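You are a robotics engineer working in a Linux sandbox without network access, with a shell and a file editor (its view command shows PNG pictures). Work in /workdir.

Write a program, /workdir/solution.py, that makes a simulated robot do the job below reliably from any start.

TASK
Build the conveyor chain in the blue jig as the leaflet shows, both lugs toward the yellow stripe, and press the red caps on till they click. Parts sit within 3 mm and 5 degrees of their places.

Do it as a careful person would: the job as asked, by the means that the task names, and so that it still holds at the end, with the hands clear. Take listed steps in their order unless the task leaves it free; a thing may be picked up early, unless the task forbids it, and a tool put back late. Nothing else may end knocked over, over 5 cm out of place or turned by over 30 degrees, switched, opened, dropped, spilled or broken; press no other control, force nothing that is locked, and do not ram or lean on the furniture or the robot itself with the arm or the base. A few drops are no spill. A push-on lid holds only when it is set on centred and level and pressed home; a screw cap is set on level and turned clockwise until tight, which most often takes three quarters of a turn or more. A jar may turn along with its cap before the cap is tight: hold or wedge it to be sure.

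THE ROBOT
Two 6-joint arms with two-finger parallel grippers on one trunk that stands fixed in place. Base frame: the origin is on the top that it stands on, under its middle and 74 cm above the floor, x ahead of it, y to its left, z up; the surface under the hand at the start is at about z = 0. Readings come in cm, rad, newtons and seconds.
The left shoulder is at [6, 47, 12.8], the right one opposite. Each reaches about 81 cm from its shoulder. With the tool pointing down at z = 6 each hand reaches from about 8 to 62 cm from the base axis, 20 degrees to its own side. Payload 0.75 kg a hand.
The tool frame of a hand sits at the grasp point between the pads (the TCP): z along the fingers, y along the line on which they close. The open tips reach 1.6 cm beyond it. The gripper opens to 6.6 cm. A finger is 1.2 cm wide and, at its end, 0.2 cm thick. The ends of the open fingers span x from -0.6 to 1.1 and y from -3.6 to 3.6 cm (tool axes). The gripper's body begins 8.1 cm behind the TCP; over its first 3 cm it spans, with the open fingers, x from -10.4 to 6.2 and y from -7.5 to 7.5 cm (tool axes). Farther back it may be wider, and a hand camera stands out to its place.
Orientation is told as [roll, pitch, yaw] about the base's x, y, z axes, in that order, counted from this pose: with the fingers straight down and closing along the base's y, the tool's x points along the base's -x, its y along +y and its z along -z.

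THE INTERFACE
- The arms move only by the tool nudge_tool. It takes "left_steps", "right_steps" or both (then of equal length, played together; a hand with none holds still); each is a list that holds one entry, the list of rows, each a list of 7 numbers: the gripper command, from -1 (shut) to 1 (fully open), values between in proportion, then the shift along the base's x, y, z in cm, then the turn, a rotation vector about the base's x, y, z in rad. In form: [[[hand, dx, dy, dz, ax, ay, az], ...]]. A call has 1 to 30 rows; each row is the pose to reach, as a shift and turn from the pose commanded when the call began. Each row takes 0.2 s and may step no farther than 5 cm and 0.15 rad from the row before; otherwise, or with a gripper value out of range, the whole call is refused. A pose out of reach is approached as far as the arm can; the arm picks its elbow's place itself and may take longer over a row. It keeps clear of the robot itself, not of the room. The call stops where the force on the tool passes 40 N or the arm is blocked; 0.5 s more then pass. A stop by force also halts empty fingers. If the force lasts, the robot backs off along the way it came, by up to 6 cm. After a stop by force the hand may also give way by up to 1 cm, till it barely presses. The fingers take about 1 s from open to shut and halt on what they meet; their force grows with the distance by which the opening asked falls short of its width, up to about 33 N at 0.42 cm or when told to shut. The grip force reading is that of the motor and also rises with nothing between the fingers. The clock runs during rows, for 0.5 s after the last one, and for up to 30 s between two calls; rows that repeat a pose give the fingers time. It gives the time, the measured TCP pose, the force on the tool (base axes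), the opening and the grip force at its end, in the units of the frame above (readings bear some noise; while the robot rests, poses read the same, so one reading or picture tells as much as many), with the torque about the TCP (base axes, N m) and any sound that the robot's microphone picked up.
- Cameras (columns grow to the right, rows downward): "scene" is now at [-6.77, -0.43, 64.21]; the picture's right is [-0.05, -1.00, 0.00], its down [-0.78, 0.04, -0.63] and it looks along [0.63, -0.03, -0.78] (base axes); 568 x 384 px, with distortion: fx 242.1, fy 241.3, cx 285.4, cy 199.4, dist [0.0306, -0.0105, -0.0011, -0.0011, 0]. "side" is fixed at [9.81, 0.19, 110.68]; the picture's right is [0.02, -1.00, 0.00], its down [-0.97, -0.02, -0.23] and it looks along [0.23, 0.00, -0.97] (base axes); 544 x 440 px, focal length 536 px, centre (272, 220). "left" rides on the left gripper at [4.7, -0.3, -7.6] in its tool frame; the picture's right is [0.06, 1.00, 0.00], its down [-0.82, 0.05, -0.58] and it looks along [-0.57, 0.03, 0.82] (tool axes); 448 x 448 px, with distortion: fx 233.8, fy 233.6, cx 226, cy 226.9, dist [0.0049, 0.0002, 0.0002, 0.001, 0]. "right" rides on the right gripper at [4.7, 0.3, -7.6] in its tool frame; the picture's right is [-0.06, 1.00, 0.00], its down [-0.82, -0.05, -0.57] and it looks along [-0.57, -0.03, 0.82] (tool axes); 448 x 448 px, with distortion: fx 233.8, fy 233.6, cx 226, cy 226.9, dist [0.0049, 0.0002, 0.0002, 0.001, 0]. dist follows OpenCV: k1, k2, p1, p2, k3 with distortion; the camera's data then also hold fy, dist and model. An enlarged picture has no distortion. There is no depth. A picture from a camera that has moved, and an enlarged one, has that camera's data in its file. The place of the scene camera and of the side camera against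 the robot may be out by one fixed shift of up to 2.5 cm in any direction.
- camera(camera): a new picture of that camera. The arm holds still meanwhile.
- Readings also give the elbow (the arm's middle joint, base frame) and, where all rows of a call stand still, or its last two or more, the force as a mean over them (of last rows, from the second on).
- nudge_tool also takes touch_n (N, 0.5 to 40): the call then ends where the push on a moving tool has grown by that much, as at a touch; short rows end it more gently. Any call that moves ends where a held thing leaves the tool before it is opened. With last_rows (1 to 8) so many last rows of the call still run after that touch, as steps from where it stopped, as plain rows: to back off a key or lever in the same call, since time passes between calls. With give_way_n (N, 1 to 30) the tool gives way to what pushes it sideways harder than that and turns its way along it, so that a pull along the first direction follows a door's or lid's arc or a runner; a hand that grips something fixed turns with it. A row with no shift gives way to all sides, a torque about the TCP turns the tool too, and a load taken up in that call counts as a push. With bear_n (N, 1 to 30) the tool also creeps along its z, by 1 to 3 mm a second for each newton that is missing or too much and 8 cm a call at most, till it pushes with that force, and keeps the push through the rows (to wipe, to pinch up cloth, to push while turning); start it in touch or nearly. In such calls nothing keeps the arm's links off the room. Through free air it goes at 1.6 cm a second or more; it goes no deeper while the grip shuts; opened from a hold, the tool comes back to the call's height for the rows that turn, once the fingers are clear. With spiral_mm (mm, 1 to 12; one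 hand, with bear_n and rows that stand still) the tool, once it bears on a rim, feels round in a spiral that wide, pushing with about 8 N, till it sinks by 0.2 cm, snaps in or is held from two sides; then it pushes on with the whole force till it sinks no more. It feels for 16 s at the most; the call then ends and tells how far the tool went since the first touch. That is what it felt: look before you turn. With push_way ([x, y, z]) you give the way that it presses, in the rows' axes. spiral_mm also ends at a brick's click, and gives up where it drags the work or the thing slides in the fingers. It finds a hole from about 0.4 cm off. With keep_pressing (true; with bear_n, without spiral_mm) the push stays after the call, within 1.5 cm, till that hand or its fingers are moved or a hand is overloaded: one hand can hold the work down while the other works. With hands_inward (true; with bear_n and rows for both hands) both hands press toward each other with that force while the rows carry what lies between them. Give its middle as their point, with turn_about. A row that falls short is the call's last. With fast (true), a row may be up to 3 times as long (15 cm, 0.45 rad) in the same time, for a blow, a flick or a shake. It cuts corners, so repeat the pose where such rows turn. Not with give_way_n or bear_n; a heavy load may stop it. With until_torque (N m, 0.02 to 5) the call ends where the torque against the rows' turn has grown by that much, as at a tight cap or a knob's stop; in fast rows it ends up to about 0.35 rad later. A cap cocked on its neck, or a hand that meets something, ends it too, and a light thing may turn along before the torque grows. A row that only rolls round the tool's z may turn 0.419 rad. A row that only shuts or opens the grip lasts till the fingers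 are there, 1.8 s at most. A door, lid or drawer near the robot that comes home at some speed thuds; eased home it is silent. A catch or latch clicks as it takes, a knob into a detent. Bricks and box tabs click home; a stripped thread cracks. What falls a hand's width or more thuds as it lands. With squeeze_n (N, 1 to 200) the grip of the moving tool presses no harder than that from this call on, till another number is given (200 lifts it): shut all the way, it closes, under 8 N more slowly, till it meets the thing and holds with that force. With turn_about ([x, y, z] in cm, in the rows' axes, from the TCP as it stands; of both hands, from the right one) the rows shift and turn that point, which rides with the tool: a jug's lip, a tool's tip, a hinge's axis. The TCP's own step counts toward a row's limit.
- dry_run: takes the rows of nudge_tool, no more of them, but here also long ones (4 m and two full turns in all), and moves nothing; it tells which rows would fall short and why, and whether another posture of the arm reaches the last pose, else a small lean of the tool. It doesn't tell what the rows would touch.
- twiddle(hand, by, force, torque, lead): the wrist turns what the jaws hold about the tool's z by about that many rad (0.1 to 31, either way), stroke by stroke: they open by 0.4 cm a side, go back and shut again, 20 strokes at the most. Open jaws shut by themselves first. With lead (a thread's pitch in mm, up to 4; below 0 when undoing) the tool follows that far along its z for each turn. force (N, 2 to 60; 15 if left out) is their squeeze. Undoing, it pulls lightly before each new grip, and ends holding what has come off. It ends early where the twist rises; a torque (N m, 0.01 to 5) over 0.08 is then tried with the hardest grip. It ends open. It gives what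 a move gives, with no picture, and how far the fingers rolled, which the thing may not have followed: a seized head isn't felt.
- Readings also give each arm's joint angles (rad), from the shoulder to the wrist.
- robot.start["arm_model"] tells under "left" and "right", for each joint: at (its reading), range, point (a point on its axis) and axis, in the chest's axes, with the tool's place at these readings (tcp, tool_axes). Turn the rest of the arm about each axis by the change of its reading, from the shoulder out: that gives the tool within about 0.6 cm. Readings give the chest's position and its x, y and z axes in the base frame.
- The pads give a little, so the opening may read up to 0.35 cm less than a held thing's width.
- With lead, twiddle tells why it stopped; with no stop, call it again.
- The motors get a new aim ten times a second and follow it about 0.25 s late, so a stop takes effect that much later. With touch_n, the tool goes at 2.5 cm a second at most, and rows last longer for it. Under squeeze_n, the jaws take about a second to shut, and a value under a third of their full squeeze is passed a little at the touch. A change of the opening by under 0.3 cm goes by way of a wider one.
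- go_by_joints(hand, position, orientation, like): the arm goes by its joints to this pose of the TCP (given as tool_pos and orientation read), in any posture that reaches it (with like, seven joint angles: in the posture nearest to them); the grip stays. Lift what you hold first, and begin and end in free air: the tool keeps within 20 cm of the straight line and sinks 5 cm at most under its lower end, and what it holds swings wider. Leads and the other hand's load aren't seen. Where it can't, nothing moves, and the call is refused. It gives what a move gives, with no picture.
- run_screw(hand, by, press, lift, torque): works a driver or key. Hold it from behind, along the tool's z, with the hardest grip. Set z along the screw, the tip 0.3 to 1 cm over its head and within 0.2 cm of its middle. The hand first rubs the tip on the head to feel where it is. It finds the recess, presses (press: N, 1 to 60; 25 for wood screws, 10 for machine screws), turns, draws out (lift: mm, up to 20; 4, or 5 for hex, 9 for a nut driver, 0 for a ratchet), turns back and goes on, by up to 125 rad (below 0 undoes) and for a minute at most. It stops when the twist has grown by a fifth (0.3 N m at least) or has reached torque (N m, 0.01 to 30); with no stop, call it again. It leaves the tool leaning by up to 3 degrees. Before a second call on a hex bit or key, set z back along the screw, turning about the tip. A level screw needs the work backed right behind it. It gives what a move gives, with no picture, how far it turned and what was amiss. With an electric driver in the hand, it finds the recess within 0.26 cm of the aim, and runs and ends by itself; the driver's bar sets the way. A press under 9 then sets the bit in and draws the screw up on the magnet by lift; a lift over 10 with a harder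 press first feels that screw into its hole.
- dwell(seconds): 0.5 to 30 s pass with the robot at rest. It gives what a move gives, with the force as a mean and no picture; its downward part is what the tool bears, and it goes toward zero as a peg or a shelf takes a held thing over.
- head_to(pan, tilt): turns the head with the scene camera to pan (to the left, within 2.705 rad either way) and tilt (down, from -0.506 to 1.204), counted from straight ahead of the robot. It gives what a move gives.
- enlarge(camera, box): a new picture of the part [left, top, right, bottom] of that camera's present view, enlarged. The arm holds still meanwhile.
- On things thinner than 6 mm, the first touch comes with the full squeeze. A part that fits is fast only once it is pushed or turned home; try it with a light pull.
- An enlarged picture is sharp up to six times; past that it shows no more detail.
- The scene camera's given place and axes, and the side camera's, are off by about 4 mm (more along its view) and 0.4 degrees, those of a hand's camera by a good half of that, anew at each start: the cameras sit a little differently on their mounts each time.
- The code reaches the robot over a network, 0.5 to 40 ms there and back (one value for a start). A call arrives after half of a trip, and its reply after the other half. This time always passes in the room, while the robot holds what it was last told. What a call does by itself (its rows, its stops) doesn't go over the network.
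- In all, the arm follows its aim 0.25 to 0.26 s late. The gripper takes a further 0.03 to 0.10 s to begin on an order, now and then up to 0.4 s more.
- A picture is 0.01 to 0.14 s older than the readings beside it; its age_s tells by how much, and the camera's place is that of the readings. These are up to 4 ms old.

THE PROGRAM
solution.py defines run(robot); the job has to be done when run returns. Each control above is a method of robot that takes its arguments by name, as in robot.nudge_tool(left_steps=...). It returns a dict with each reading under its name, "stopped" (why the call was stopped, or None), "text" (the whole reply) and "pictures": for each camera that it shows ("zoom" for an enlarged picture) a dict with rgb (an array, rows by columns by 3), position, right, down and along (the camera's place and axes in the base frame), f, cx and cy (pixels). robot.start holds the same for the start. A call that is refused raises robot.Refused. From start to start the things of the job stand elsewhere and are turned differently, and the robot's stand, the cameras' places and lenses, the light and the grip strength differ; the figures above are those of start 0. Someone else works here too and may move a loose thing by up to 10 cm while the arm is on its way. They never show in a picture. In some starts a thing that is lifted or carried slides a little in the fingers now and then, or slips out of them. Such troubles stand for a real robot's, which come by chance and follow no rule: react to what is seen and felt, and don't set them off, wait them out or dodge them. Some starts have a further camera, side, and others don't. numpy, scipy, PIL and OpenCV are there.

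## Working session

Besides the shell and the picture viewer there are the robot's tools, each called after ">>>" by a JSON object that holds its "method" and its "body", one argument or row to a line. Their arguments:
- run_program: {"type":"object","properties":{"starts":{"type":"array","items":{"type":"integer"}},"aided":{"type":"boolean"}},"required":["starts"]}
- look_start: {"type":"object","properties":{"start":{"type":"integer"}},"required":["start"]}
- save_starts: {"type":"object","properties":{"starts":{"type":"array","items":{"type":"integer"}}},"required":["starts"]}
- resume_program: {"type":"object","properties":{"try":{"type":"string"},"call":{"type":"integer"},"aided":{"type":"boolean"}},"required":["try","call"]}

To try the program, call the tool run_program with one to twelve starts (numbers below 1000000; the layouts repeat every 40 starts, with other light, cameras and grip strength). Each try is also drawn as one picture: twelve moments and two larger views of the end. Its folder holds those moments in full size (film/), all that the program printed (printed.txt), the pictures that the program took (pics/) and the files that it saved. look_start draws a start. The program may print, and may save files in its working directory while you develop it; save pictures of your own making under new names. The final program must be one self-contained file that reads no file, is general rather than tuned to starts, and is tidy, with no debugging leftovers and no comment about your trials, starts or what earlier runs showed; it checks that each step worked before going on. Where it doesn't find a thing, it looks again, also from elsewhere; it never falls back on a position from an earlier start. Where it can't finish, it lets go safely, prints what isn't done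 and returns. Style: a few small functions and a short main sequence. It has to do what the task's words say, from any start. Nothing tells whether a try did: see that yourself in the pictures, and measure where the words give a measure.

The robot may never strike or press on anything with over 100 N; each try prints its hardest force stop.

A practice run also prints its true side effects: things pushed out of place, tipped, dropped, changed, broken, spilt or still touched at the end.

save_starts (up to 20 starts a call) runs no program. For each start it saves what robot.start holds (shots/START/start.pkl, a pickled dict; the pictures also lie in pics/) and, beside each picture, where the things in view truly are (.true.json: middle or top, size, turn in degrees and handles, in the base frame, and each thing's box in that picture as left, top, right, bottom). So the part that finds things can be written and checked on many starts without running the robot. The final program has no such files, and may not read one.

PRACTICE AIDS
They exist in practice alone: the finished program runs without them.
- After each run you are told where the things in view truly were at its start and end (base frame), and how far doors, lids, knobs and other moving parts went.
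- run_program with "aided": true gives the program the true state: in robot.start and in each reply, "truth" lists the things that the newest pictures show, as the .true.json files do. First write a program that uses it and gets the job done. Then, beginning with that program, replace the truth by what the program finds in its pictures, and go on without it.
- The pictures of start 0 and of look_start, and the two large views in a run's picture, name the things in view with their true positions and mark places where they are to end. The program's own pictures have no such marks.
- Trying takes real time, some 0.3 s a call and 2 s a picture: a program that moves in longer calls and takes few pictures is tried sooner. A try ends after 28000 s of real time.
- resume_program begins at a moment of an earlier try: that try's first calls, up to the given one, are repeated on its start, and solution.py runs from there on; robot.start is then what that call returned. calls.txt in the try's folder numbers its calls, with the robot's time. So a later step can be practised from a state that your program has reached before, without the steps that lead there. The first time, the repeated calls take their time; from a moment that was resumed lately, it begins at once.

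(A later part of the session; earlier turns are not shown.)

View /workdir/view/a.png

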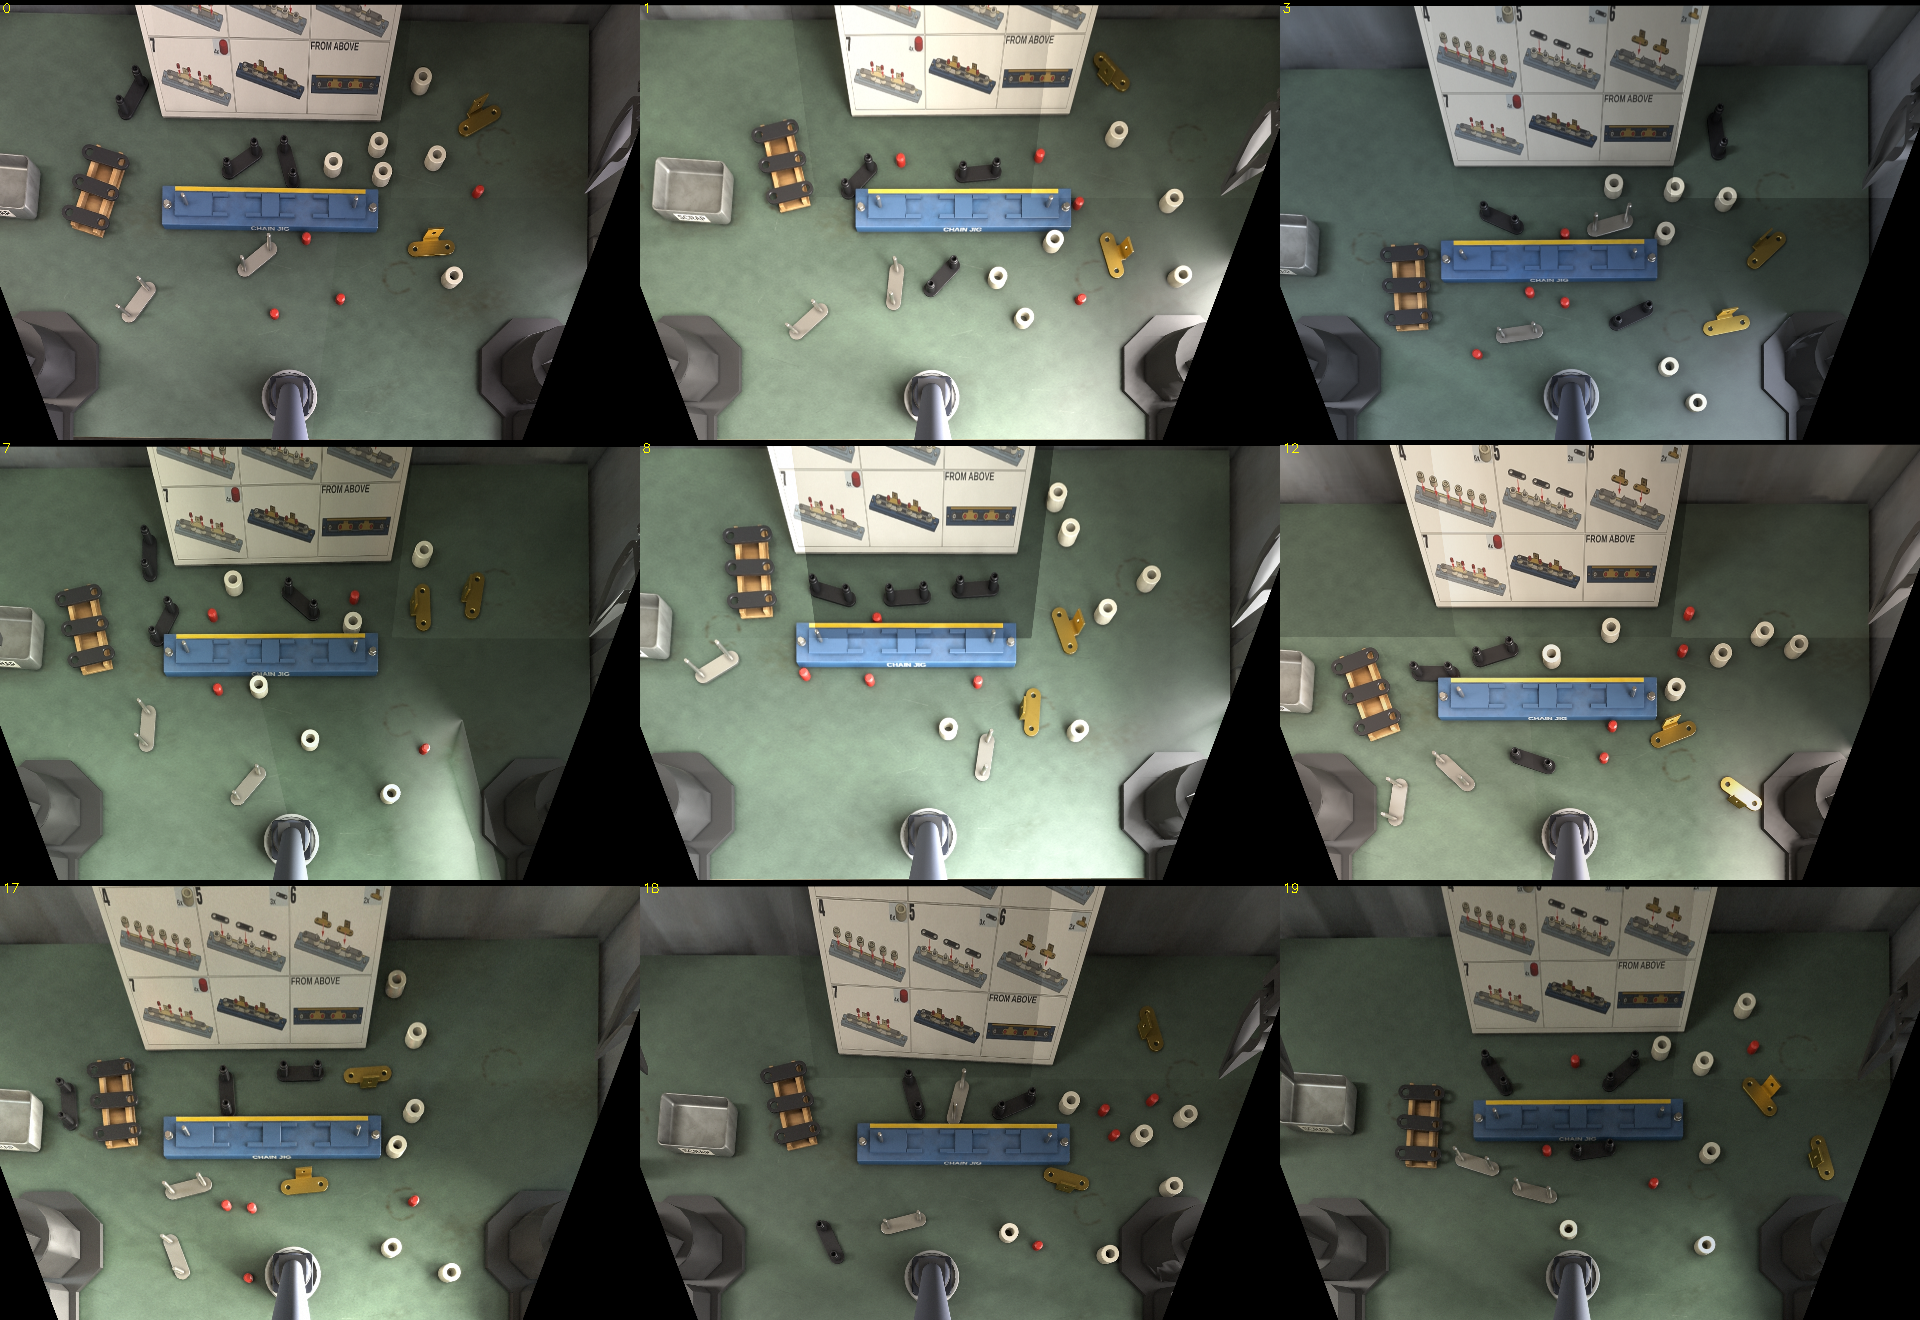

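```bash
cd /workdir && ls -la && ls src dev tools runs
```

```text
total 52
drwxr-xr-x 10 agent agent 4096 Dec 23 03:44 .
drwxr-xr-x 22 root  root  4096 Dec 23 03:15 ..
drwxr-xr-x  2 agent agent 4096 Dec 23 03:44 dev
drwxr-xr-x  2 agent agent 4096 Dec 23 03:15 pics
drwxr-xr-x 19 agent agent 4096 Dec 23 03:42 runs
drwxr-xr-x 22 agent agent 4096 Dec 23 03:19 shots
-rw-r--r--  1 agent agent 4727 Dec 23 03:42 solution.py
drwxr-xr-x  2 agent agent 4096 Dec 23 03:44 src
drwxr-xr-x  3 agent agent 4096 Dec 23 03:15 start0
drwxr-xr-x  2 agent agent 4096 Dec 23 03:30 tools
drwxr-xr-x  2 agent agent 4096 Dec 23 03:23 view
dev:
calib.pkl
calib.py
calib2.py
explore.py
kin.py
lib.py
measure.py
mfinger.py
mjig.py
t1.py
vis.py

runs:
002_start0
003_start0
004_start0
004_start1
005_start0
006_start0
006_start5
006_start6
007_start0
007_start1
007_start12
007_start17
007_start18
007_start19
007_start3
007_start7
007_start8

src:
10_geometry.py
20_shapes.py
30_vision.py

tools:
jigpos.py
lm.py
mont.py
truth.py
```

```bash
cd /workdir && cat src/10_geometry.py src/20_shapes.py src/30_vision.py
```

```text
"""Builds the conveyor chain in the blue jig.

The scene camera finds the jig and the parts. Each part is then picked and set down under the
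hand's own camera, by fitting the known shapes to the edges in its pictures. Lengths are in cm
and angles in rad. A pose is a 4 x 4 matrix; the table top is at z = 0.
"""
from dataclasses import dataclass
from itertools import product

import cv2
import numpy as np
from scipy.spatial.transform import Rotation


class Trouble(Exception):
    """A step did not work."""


# ---------------------------------------------------------------- geometry

def pose(position=(0, 0, 0), rotation=np.eye(3)):
    matrix = np.eye(4)
    matrix[:3, :3], matrix[:3, 3] = rotation, position
    return matrix


def shift(x=0.0, y=0.0, z=0.0):
    return pose((x, y, z))


def turn(axis, angle):
    i, j = {"x": (1, 2), "y": (2, 0), "z": (0, 1)}[axis]
    matrix = np.eye(4)
    matrix[i, i] = matrix[j, j] = np.cos(angle)
    matrix[j, i], matrix[i, j] = np.sin(angle), -np.sin(angle)
    return matrix


def inverse(frame):
    return pose(-frame[:3, :3].T @ frame[:3, 3], frame[:3, :3].T)


def apply(frame, points):
    return np.asarray(points) @ frame[:3, :3].T + frame[:3, 3]


def twist(vector):
    """The pose of six numbers: a shift and a rotation vector."""
    return pose(vector[:3], Rotation.from_rotvec(vector[3:]).as_matrix())


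def untwist(frame):
    return np.r_[frame[:3, 3], Rotation.from_matrix(frame[:3, :3]).as_rotvec()]


def difference(goal, start):
    """The shift and the turn from start to goal, in the outer axes."""
    return np.r_[goal[:3, 3] - start[:3, 3], untwist(goal @ inverse(start))[3:]]


def heading(frame):
    return np.arctan2(frame[1, 0], frame[0, 0])


def lean(frame):
    return np.arccos(np.clip(frame[2, 2], -1, 1))


def spread(*deviations):
    """A covariance from three deviations in cm and three in degrees."""
    return np.diag(np.r_[deviations[:3], np.radians(deviations[3:])] ** 2 + 1e-10)
# ---------------------------------------------------------------- shapes

PITCH = 6.3
HALF = PITCH / 2
PLATE = 0.4
JIG_TOP = 1.25
SPACING = 0.2


def line(start, end):
    """Points along an edge, each with the edge's direction."""
    start, way = np.array(start, float), np.subtract(end, start)
    length = np.linalg.norm(way)
    count = max(2, round(length / SPACING))
    share = (np.arange(count)[:, None] + 0.5) / count
    return np.c_[start + share * way, np.tile(way / length, (count, 1))]


def circle(x, radius, z):
    count = 4 * max(5, round(np.pi * radius / SPACING / 2))
    angle = 2 * np.pi * (np.arange(count) + 0.5) / count
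    cos, sin = np.cos(angle), np.sin(angle)
    return np.c_[x + radius * cos, radius * sin, z + 0 * cos, -sin, cos, 0 * cos]


def oval(radius, z):
    ends = circle(0, radius, z)
    ends[:, 0] += HALF * np.sign(ends[:, 0])
    return np.vstack([ends] + [line((-HALF, y, z), (HALF, y, z)) for y in (-radius, radius)])


def rectangle(x0, x1, y0, y1, z):
    return np.vstack([line((x0, y, z), (x1, y, z)) for y in (y0, y1)]
                     + [line((x, y0, z), (x, y1, z)) for x in (x0, x1)])


class Shape:
    """The edges that a thing shows and the solids by which it hides others.

    A post is an upright cylinder (x, radius, bottom, top). A solid is an upright rounded box
    (x, y, half length, half width, rounding, bottom, top, radius of the holes at its ends).
    """

    def __init__(self, edges, posts=(), solids=()):
        self.edges, self.posts, self.solids = np.vstack(edges), list(posts), list(solids)

    def plus(self, other, x, z):
        """This shape together with another one that stands at x and z."""
        return Shape([self.edges, other.edges + [x, 0, z, 0, 0, 0]],
                     self.posts + [np.add(post, (x, 0, z, z)) for post in other.posts],
                     self.solids + [np.add(solid, (x, 0, 0, 0, 0, z, z, 0)) for solid in other.solids])

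    def outline(self, eye):
        """The edges and the sides of the posts, as seen from the eye."""
        edges = [self.edges]
        for (x, radius, bottom, top), side in product(self.posts, (-1, 1)):
            angle = np.arctan2(eye[1], eye[0] - x)
            angle += side * np.arccos(radius / max(radius, np.hypot(eye[0] - x, eye[1])))
            foot = x + radius * np.cos(angle), radius * np.sin(angle)
            edges.append(line((*foot, bottom), (*foot, top)))
        return np.vstack(edges)

    def hides(self, points, eye, margin):
        """Which points the solids, grown by the margin, hide from an eye above them."""
        hidden = np.zeros(len(points), bool)
        slope = (eye[:2] - points[:, :2]) / (eye[2] - points[:, 2:])
        posts = [(x, 0, 0, 0, radius, bottom, top, 0) for x, radius, bottom, top in self.posts]
        for x, y, length, width, rounding, bottom, top, hole in self.solids + posts:
            start = points[:, :2] - (x, y)
            low, high = np.maximum(bottom - points[:, 2], 0), top + margin - points[:, 2]
            nearest = np.clip(-(start * slope).sum(1) / ((slope ** 2).sum(1) + 1e-9), low, high)
            rise = np.vstack([nearest, low + np.outer((0, 0.1, 0.3, 0.6, 1), high - low)])
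            out = np.abs(start + slope * rise[..., None]) - (length, width)
            depth = np.linalg.norm(np.maximum(out, 0), axis=2) + np.minimum(out.max(2), 0)
            inside = depth < rounding + margin
            if hole:
                flare = np.maximum(points[:, 2] + rise - top + 0.1, 0)
                inside &= np.linalg.norm(out, axis=2) > hole + flare - margin
            hidden |= inside.any(0) & (high > low)
        return hidden


def link_shape(rings, posts=(), hole=0.0):
    """A chain plate with the given rings (radius, z) and posts at both of its ends."""
    ends = (-HALF, HALF)
    return Shape([oval(1.385, PLATE - 0.015), oval(1.4, 0.05)] + [circle(x, *ring) for x in ends for ring in rings],
                 [(x, *post) for x in ends for post in posts], [(0, 0, HALF, 0, 1.385, 0.1, PLATE - 0.015, hole)])


def lug_plate_shape():
    plate = link_shape([(0.53, PLATE), (0.43, 0.3), (0.43, 0.1)], hole=0.43)
    edges = [plate.edges[(abs(plate.edges[:, 0]) > 1.5) | (plate.edges[:, 1] < 0)],
             rectangle(-1.5, 1.5, 2.02, 2.4, 2.7), line((-1.5, 2.4, 0), (1.5, 2.4, 0))]
    for x in (-1.5, 1.5):
        edges += [line((x, 2.02, PLATE), (x, 2.02, 2.7)), line((x, 2.4, 0), (x, 2.4, 2.7)),
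                  line((x, 1.4, PLATE), (x, 2.02, PLATE))]
    return Shape(edges, solids=plate.solids + [(0, 2.21, 1.5, 0.19, 0, 0, 2.7, 0), (0, 1.7, 1.5, 0.4, 0, 0, PLATE, 0)])


def jig_shape():
    low, high = JIG_TOP, JIG_TOP + PLATE
    edges = [rectangle(-20.45, 20.45, -3.63, 3.63, z) for z in (0, low - 0.02)]
    edges += [rectangle(-18.04, 18.04, 2.75, 3.55, low), rectangle(-1.63, 1.63, -2.15, 2.15, high)]
    solids = [(0, 0, 20.45, 3.63, 0, 0, low - 0.02, 0), (0, 0, 1.63, 2.15, 0, 0, high, 0)]
    posts = []
    for end in (-1, 1):
        x = end * 2.5 * PITCH
        edges += [rectangle(end * 10.97, end * 17.95, -2.15, 2.15, high), circle(x, 0.28, 3.7), circle(x, 0.4, 3.5),
                  circle(end * 19.3, 0.75, low + 0.12)]
        posts.append((x, 0.4, high, 3.5))
        solids += [(end * 14.46, 0, 3.49, 2.15, 0, 0, high, 0), (end * 19.3, 0, 0, 0, 0.62, 0, low + 0.6, 0)]
        for side, (near, far) in product((-1, 1), ((1.7, 4.55), (8.05, 10.9))):
            edges.append(rectangle(end * near, end * far, side * 1.52, side * 2.15, high))
            solids.append((end * (near + far) / 2, side * 1.835, (far - near) / 2, 0.315, 0, 0, high, 0))
    return Shape(edges, posts, solids)


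def finger_shape(opening):
    """The outline of the two fingertips in the hand's frame."""
    edges = []
    for side in (-1, 1):
        y = side * opening / 2
        edges += [line((-0.52, y, 0), (0.52, y, 0)), line((-0.52, y, 0), (-0.92, y, 3.6)),
                  line((0.52, y + side * 0.15, 0), (1.22, y + side * 0.84, 2.6))]
    return Shape(edges)


JIG = jig_shape()
PIN_SHAPE = link_shape([(0.28, 4.5), (0.4, 4.3)], [(0.4, PLATE, 4.3)])
BUSH_SHAPE = link_shape([(0.78, 2.3), (0.68, 2.6), (0.43, 2.65)], [(0.78, PLATE, 2.3), (0.68, 2.3, 2.6)])
INNER_SHAPE = link_shape([(0.83, PLATE), (0.73, 0.3), (0.73, 0.1)], hole=0.73)
LUG_SHAPE = lug_plate_shape()
ROLLER_SHAPE = Shape([circle(0, *ring) for ring in ((1.7, 0.1), (1.7, 1.78), (1.6, 1.88), (0.94, 1.88), (0.84, 1.78), (0.84, 0.1))],
                     solids=[(0, 0, 0, 0, 1.7, 0.1, 1.78, 0.84)])
CAP_SHAPE = Shape([circle(0, 0.8, 0.03), circle(0, 0.8, 1.22), circle(0, 0.5, 1.42)], [(0, 0.8, 0, 1.22)])
# ---------------------------------------------------------------- fitting shapes to pictures

class View:
    """A picture without distortion and the pose of the camera that took it."""

    def __init__(self, rgb, focal, centre, camera):
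        self.rgb, self.focal, self.centre, self.camera = rgb, focal, np.asarray(centre), camera
        self.tone = np.log(cv2.GaussianBlur(rgb.astype(np.float32), (0, 0), 0.8) + 50)
        self.fields = {}

    def pixels(self, points):
        seen = apply(inverse(self.camera), points)
        return self.focal * seen[..., :2] / np.maximum(seen[..., 2:], 0.01) + self.centre

    def shows(self, pixels):
        return ((pixels > 3) & (pixels < np.array(self.rgb.shape[1::-1]) - 4)).all(-1)

    def field(self, step):
        """The edges' directions (as doubled angles) in the picture shrunk by step."""
        if step not in self.fields:
            small = cv2.resize(self.tone, None, fx=1 / step, fy=1 / step, interpolation=cv2.INTER_AREA)
            small = cv2.GaussianBlur(small, (0, 0), 0.6)
            dx, dy = cv2.Sobel(small, -1, 1, 0) / 4, cv2.Sobel(small, -1, 0, 1) / 4
            xx, yy, xy = (dx * dx).sum(2), (dy * dy).sum(2), (dx * dy).sum(2)
            self.fields[step] = np.dstack([xx - yy, 2 * xy]) / (xx + yy + 0.004 * step)[..., None]
        return self.fields[step]

    def crossings(self, pixels, normals, reach):
        """The offsets and the strengths (0 to 1) of the edges along each normal."""
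        steps = np.arange(-reach - 2.0, reach + 3)
        track = pixels[:, None] + steps[:, None] * normals[:, None]
        along = (normals[:, ::-1] * (1, -1))[:, None]
        profile = sum(sample(self.tone, track + k * along, cv2.BORDER_REPLICATE) for k in (-2, 0, 2)) / 3
        slope = np.linalg.norm(profile[:, 2:] - profile[:, :-2], axis=2)
        before, here, after = slope[:, :-2], slope[:, 1:-1], slope[:, 2:]
        peak = (here > before) & (here >= after)
        fine = 0.5 * (before - after) / np.minimum(before - 2 * here + after, -1e-9)
        return steps[2:-2] + np.where(peak, fine, 0), peak * here ** 3 / (here ** 3 + 0.05 ** 3)


def sample(image, pixels, border=cv2.BORDER_CONSTANT):
    return cv2.remap(image, pixels.astype(np.float32), None, cv2.INTER_LINEAR, borderMode=border)


@dataclass
class Fit:
    pose: np.ndarray
    support: float
    offset: np.ndarray
    covariance: np.ndarray


class Fitter:
    """Seeks a shape near a guess; the covariance tells how the guess may be off about the pivot."""

    def __init__(self, view, shape, guess, covariance, pivot=None, hidden=None):
        self.view, self.shape, self.hidden = view, shape, hidden
        self.pivot = guess if pivot is None else pivot
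        self.from_pivot = inverse(self.pivot) @ guess
        self.covariance, self.prior = covariance, np.linalg.inv(covariance)

    def pose(self, offset):
        return self.pivot @ twist(offset) @ self.from_pivot

    def visible(self, offset):
        place = self.pose(offset)
        eye = (inverse(place) @ self.view.camera)[:3, 3]
        edges = self.shape.outline(eye)
        edges = edges[self.view.shows(self.view.pixels(apply(place, edges[:, :3])))]
        edges = edges[~self.shape.hides(edges[:, :3], eye, -0.03)]
        if self.hidden and len(edges):
            edges = edges[~self.hidden(apply(place, edges[:, :3]))]
        return edges

    def project(self, edges, offset):
        """The edges' pixels and normals, and how the pixels change with the offset."""
        place = self.pose(offset)
        pixels = self.view.pixels(apply(place, edges[:, :3]))
        way = self.view.pixels(apply(place, edges[:, :3] + 0.01 * edges[:, 3:])) - pixels
        normals = way[:, ::-1] * (1, -1) / (np.linalg.norm(way, axis=1, keepdims=True) + 1e-9)
        moved = [self.view.pixels(apply(self.pose(offset + step), edges[:, :3])) for step in 1e-4 * np.eye(6)]
        return pixels, normals, (np.array(moved) - pixels) / 1e-4

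    def penalty(self, offsets):
        return 0.003 * ((offsets @ self.prior) * offsets).sum(-1)

    def search(self, edges):
        """A few distinct offsets that suit the picture, from a swarm that goes from coarse to fine."""
        random = np.random.default_rng(0)
        edges = edges[random.permutation(len(edges))[:300]]
        pixels, normals, change = self.project(edges, np.zeros(6))
        doubled = np.c_[normals[:, 0] ** 2 - normals[:, 1] ** 2, 2 * normals.prod(1)].astype(np.float32)
        across = (change * normals).sum(2)
        metric = across @ across.T / len(edges)
        reach = np.sqrt(np.trace(metric @ self.covariance))
        best, scatter = np.zeros((1, 6)), 1.7 * self.covariance
        for step in [step for step in (12, 8, 5, 3) if step < reach / 2] + [2, 1.3]:
            swarm = best[random.integers(len(best), size=2500)]
            swarm = np.vstack([best, swarm + random.standard_normal(swarm.shape) @ np.linalg.cholesky(scatter).T])
            places = (pixels + 0.5 + np.tensordot(swarm, change, 1)) / step - 0.5
            score = np.tensordot(sample(self.view.field(step), places), doubled, 2) / len(edges)
            ranked, best = swarm[np.argsort(self.penalty(swarm) - score)[:600]], []
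            while len(ranked) and len(best) < 12:
                best.append(ranked[0])
                apart = ranked - ranked[0]
                ranked = ranked[((apart @ metric) * apart).sum(1) > step ** 2]
            best, scatter = np.array(best), np.linalg.inv(self.prior + metric / (0.6 * step) ** 2)
        return best[:3]

    def refine(self, offset):
        """Draws the shape's edges onto the picture's nearest ones."""
        edges = self.visible(offset)
        if len(edges) < 20:
            return Fit(self.pose(offset), 0.0, offset, self.covariance)
        for blur in (2.5, 1.6, 1.1):
            pixels, normals, change = self.project(edges, offset)
            across, start = (change * normals).sum(2).T, offset
            places, strengths = self.view.crossings(pixels, normals, int(3 * blur) + 1)
            for _ in range(8):
                misses = places - (across @ (offset - start))[:, None]
                pulls = strengths * np.exp(-misses ** 2 / (2 * blur ** 2))
                total = pulls.sum(1)
                miss = (pulls * misses).sum(1) / (total + 1e-9)
                weight = total / (total + 0.3) * min(1, 150 / len(edges)) / blur ** 2
                information = (across.T * weight) @ across + self.prior
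                offset = offset + np.linalg.solve(information, across.T @ (weight * miss) - self.prior @ offset)
        return Fit(self.pose(offset), pulls.max(1).mean(), offset, np.linalg.inv(information))

    def solve(self):
        edges = self.visible(np.zeros(6))
        fits = [self.refine(offset) for offset in (self.search(edges) if len(edges) >= 20 else [np.zeros(6)])]
        return max(fits, key=lambda found: found.support - self.penalty(found.offset))


def fit(view, shape, guess, covariance, pivot=None, hidden=None):
    return Fitter(view, shape, guess, covariance, pivot, hidden).solve()
```

```bash
cd /workdir && cat dev/lib.py dev/t1.py dev/kin.py dev/explore.py solution.py
```

```text
import glob,sys,pickle,time,json,os
for f in sorted(glob.glob('/workdir/src/*.py')): exec(compile(open(f).read(),f,'exec'))
sys.path.insert(0,'/workdir/tools'); from lm import grid; from truth import things
np.set_printoptions(suppress=True,linewidth=200,precision=2)
def draw(view,shape,T,img=None,col=(0,255,0),k=2,hidden=None,gamma=1):
    if img is None: img=cv2.resize((255*(view.rgb/255.)**gamma).astype(np.uint8),None,fx=k,fy=k,interpolation=cv2.INTER_CUBIC)
    E=Fitter(view,shape,T,np.eye(6),hidden=hidden).visible(np.zeros(6))
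    for u,v in (view.pixels(apply(T,E[:,:3]))+0.5)*k-0.5: cv2.circle(img,(int(u*16),int(v*16)),10,col,-1,cv2.LINE_AA,4)
    return img
def pic_view(p):
    return View(p['rgb'],p['f'],(p['cx']-.5,p['cy']-.5),pose(p['position'],Rotation.from_matrix(np.c_[p['right'],p['down'],p['along']]).as_matrix()))
exec(open('/workdir/dev/lib.py').read())
def mosaic(tiles,F=960):
    W,H=int(1.66*F),int(1.04*F); img=np.zeros((H,W,3),np.uint8); c=np.array([W,H])/2
    for p in tiles:
        v=pic_view(p); k=F/v.focal
        cv2.warpAffine(p['rgb'],np.c_[k*np.eye(2),c-k*v.centre],(W,H),img,borderMode=cv2.BORDER_TRANSPARENT)
    return View(img,F,c,v.camera)
ims=[]
for s in (0,1,3,7,8,12,17,18,19):
    L=pickle.load(open(f'runs/007_start{s}/log.pkl','rb'))[0]
    v=mosaic([l['pic'] for l in L if l['tag']=='tile'])
    X,Y=np.meshgrid(np.arange(80,-8,-0.2),np.arange(58,-70,-0.2),indexing='ij')
    ims.append(sample(v.rgb,v.pixels(np.dstack([X,Y,0*X]))))
grid(ims,'view/a.png',3,1,(0,1,3,7,8,12,17,18,19))
import numpy as np, pickle
from scipy.spatial.transform import Rotation as Rot
DOWN=np.diag([-1.,1,-1])
UPPER,FORE,HAND,KINK=np.hypot(30,5.955),30.0,19.98,np.arctan2(5.955,30)
def rot(axis,a): return Rot.from_euler(axis,a).as_matrix()
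def pose(p=(0,0,0),R=np.eye(3)):
    T=np.eye(4); T[:3,:3]=R; T[:3,3]=p; return T
def shoulder(side): return np.array([6,47 if side=='left' else -47,12.8])
def fk(side,q):
    R=rot('z',q[0]); p=shoulder(side)+R@rot('y',q[1]+KINK)@[0,0,UPPER]
    R=R@rot('y',q[1]+q[2]); p=p+R@[0,0,FORE]
    R=R@Rot.from_euler('ZYZ',q[3:]).as_matrix()
    return pose(p+R@[0,0,HAND],R)
def ik(side,T):
    w=T[:3,3]-HAND*T[:3,2]-shoulder(side); d=np.linalg.norm(w)
    c=(d*d-UPPER**2-FORE**2)/(2*UPPER*FORE)
    if c>1: return None
    b=np.arccos(c); a=np.arctan2(np.hypot(w[0],w[1]),w[2])-np.arctan2(FORE*np.sin(b),UPPER+FORE*c)
    q0=np.arctan2(w[1],w[0])
    R=(rot('z',q0)@rot('y',a+b)).T@T[:3,:3]
    return np.r_[q0,a-KINK,b+KINK,Rot.from_matrix(R).as_euler('ZYZ')]
def reading(r,side): return pose(r[side+'_tool_pos'],Rot.from_euler('xyz',r[side+'_orientation']).as_matrix()@DOWN)
LOG=[]; MOV=[]
class Arm:
    def __init__(s,robot,side):
        s.robot=robot; s.side=side; s.read(robot.start); s.C=s.T.copy(); s.g=1
    def read(s,r):
        s.r=r; s.T=reading(r,s.side)
    def go(s,T,g=None,hold=0,step=3,quiet=False,**kw):
        q=ik(s.side,T)
        if q is None or q[2]<0.4: print('no reach',T[:3,3]); return None
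        if g is not None: s.g=g
        d=T[:3,3]-s.C[:3,3]; w=Rot.from_matrix(T[:3,:3]@s.C[:3,:3].T).as_rotvec()
        n=int(max(np.linalg.norm(d)/step,np.linalg.norm(w)/0.14))+1
        rows=[[s.g,*(d*min(k,n)/n),*(w*min(k,n)/n)] for k in range(1,n+1+hold)]
        r=s.robot.nudge_tool(**{s.side+'_steps':[rows]},**kw)
        s.C=T.copy(); s.read(r)
        if r['stopped']: s.C=s.T.copy()
        MOV.append(dict(side=s.side,C=T.copy(),r={k:v for k,v in r.items() if k!='pictures'}))
        if not quiet: print(s.side,r['time'],'cmd',np.round(T[:3,3],2),'err',np.round(s.T[:3,3]-T[:3,3],2),np.round(1000*(ik(s.side,s.T)-q)),'F',r[s.side+'_contact_force'],r[s.side+'_grip_width'],r['stopped'],[l for l in r['text'].split('\n') if 'reach' in l or 'sound' in l])
        return r
    def shot(s,box=None,tag=''):
        if box is None: p=s.robot.camera(camera=s.side)['pictures'][s.side]
        else: p=s.robot.enlarge(camera=s.side,box=box)['pictures']['zoom']
        LOG.append(dict(tag=tag,side=s.side,pic=p,r={k:v for k,v in s.r.items() if k!='pictures'}))
        return p
def down(p,yaw,pitch=0): return pose(p,rot('z',np.radians(yaw))@DOWN@rot('y',-np.radians(pitch)))
def mount(side):
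    k=1 if side=='left' else -1
    return pose([4.7,-0.3*k,-7.55],Rot.from_matrix([[0.06*k,-0.8165,-0.574],[0.998,0.05*k,0.034*k],[0,-0.575,0.818]]).as_matrix())
def aim(A,X,half):
    x=np.linalg.inv(A.T@mount(A.side))@np.r_[X,1]; u=226+234*x[0]/x[2]; v=227+234*x[1]/x[2]; h=np.clip(234*half/x[2],37,223)
    u=np.clip(u,h,448-h); v=np.clip(v,h,448-h)
    return [int(u-h),int(v-h),int(u+h),int(v+h)]
def travel(A,T,hold=1):
    q0,q1=ik(A.side,A.C),ik(A.side,T); p0=A.C[:3,3].copy()
    if abs(q1-q0).max()>1.5:
        M=fk(A.side,(q0+q1)/2); M[:3,3]=(p0+T[:3,3])/2; A.go(M)
    return A.go(T,hold=hold)
def main(f):
    def run(robot):
        import sys; out=sys.stdout; sys.stdout=open('out.txt','w')
        try: f(robot)
        finally: pickle.dump((LOG,MOV),open('log.pkl','wb')); sys.stdout.close(); sys.stdout=out
    return run
import numpy as np, pickle
from scipy.spatial.transform import Rotation as Rot
DOWN=np.diag([-1.,1,-1])
UPPER,FORE,HAND,KINK=np.hypot(30,5.955),30.0,19.98,np.arctan2(5.955,30)
def rot(axis,a): return Rot.from_euler(axis,a).as_matrix()
def pose(p=(0,0,0),R=np.eye(3)):
    T=np.eye(4); T[:3,:3]=R; T[:3,3]=p; return T
def shoulder(side): return np.array([6,47 if side=='left' else -47,12.8])
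def fk(side,q):
    R=rot('z',q[0]); p=shoulder(side)+R@rot('y',q[1]+KINK)@[0,0,UPPER]
    R=R@rot('y',q[1]+q[2]); p=p+R@[0,0,FORE]
    R=R@Rot.from_euler('ZYZ',q[3:]).as_matrix()
    return pose(p+R@[0,0,HAND],R)
def ik(side,T):
    w=T[:3,3]-HAND*T[:3,2]-shoulder(side); d=np.linalg.norm(w)
    c=(d*d-UPPER**2-FORE**2)/(2*UPPER*FORE)
    if c>1: return None
    b=np.arccos(c); a=np.arctan2(np.hypot(w[0],w[1]),w[2])-np.arctan2(FORE*np.sin(b),UPPER+FORE*c)
    q0=np.arctan2(w[1],w[0])
    R=(rot('z',q0)@rot('y',a+b)).T@T[:3,:3]
    return np.r_[q0,a-KINK,b+KINK,Rot.from_matrix(R).as_euler('ZYZ')]
def reading(r,side): return pose(r[side+'_tool_pos'],Rot.from_euler('xyz',r[side+'_orientation']).as_matrix()@DOWN)
LOG=[]; MOV=[]
class Arm:
    def __init__(s,robot,side):
        s.robot=robot; s.side=side; s.read(robot.start); s.C=s.T.copy(); s.g=1
    def read(s,r):
        s.r=r; s.T=reading(r,s.side)
    def go(s,T,g=None,hold=0,step=3,quiet=False,**kw):
        q=ik(s.side,T)
        if q is None or q[2]<0.4: print('no reach',T[:3,3]); return None
        if g is not None: s.g=g
        d=T[:3,3]-s.C[:3,3]; w=Rot.from_matrix(T[:3,:3]@s.C[:3,:3].T).as_rotvec()
        n=int(max(np.linalg.norm(d)/step,np.linalg.norm(w)/0.14))+1
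        rows=[[s.g,*(d*min(k,n)/n),*(w*min(k,n)/n)] for k in range(1,n+1+hold)]
        r=s.robot.nudge_tool(**{s.side+'_steps':[rows]},**kw)
        s.C=T.copy(); s.read(r)
        if r['stopped']: s.C=s.T.copy()
        MOV.append(dict(side=s.side,C=T.copy(),r={k:v for k,v in r.items() if k!='pictures'}))
        if not quiet: print(s.side,r['time'],'cmd',np.round(T[:3,3],2),'err',np.round(s.T[:3,3]-T[:3,3],2),np.round(1000*(ik(s.side,s.T)-q)),'F',r[s.side+'_contact_force'],r[s.side+'_grip_width'],r['stopped'],[l for l in r['text'].split('\n') if 'reach' in l or 'sound' in l])
        return r
    def shot(s,box=None,tag=''):
        if box is None: p=s.robot.camera(camera=s.side)['pictures'][s.side]
        else: p=s.robot.enlarge(camera=s.side,box=box)['pictures']['zoom']
        LOG.append(dict(tag=tag,side=s.side,pic=p,r={k:v for k,v in s.r.items() if k!='pictures'}))
        return p
def down(p,yaw,pitch=0): return pose(p,rot('z',np.radians(yaw))@DOWN@rot('y',-np.radians(pitch)))
def mount(side):
    k=1 if side=='left' else -1
    return pose([4.7,-0.3*k,-7.55],Rot.from_matrix([[0.06*k,-0.8165,-0.574],[0.998,0.05*k,0.034*k],[0,-0.575,0.818]]).as_matrix())
def aim(A,X,half):
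    x=np.linalg.inv(A.T@mount(A.side))@np.r_[X,1]; u=226+234*x[0]/x[2]; v=227+234*x[1]/x[2]; h=np.clip(234*half/x[2],37,223)
    u=np.clip(u,h,448-h); v=np.clip(v,h,448-h)
    return [int(u-h),int(v-h),int(u+h),int(v+h)]
def travel(A,T,hold=1):
    q0,q1=ik(A.side,A.C),ik(A.side,T); p0=A.C[:3,3].copy()
    if abs(q1-q0).max()>1.5:
        M=fk(A.side,(q0+q1)/2); M[:3,3]=(p0+T[:3,3])/2; A.go(M)
    return A.go(T,hold=hold)
def main(f):
    def run(robot):
        import sys; out=sys.stdout; sys.stdout=open('out.txt','w')
        try: f(robot)
        finally: pickle.dump((LOG,MOV),open('log.pkl','wb')); sys.stdout.close(); sys.stdout=out
    return run
@main
def run(robot):
    import cv2
    L=Arm(robot,'left'); R=Arm(robot,'right')
    L.go(down([22,38,25],0)); R.go(down([22,-38,25],0))
    robot.head_to(pan=0,tilt=1.1)
    p=robot.camera(camera='scene')['pictures']['scene']; LOG.append(dict(tag='scene',pic=p))
    K=np.array([[p['f'],0,p['cx']],[0,p['fy'],p['cy']],[0,0,1]])
    for y in (-0.34,0,0.34):
        for x in (-0.55,0,0.55):
            b=cv2.projectPoints(np.array([[x-.29,y-.19,1],[x+.29,y+.19,1]]),np.zeros(3),np.zeros(3),K,p['dist'])[0].ravel()
            b=np.clip(b,0,[568,384]*2)
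            LOG.append(dict(tag='tile',pic=robot.enlarge(camera='scene',box=[int(v) for v in b])['pictures']['zoom']))
    im=p['rgb'].astype(float); m=((im[...,2]>1.25*im[...,0]+5)&(im[...,2]>1.12*im[...,1])); m[:,:120]=0; m[220:]=0; m[:,420:]=0
    v,u=np.nonzero(m); D=(np.median(u)-p['cx'])/p['f']*p['right']+(np.median(v)-p['cy'])/p['f']*p['down']+p['along']; X=p['position']+D*(1.2-p['position'][2])/D[2]
    for A,sg in ((L,1),(R,-1)):
        for dx,dy,z,yaw,pitch in ((0,16,13,-90,0),(-1,15,8,90,0),(3,13,8,0,0),(0,7,8,-90,20)):
            travel(A,down([X[0]+dx,X[1]+sg*dy,z],sg*yaw,pitch),2); A.shot([64,0,384,320],'jig')
        travel(A,down([22,sg*38,25],0))
```

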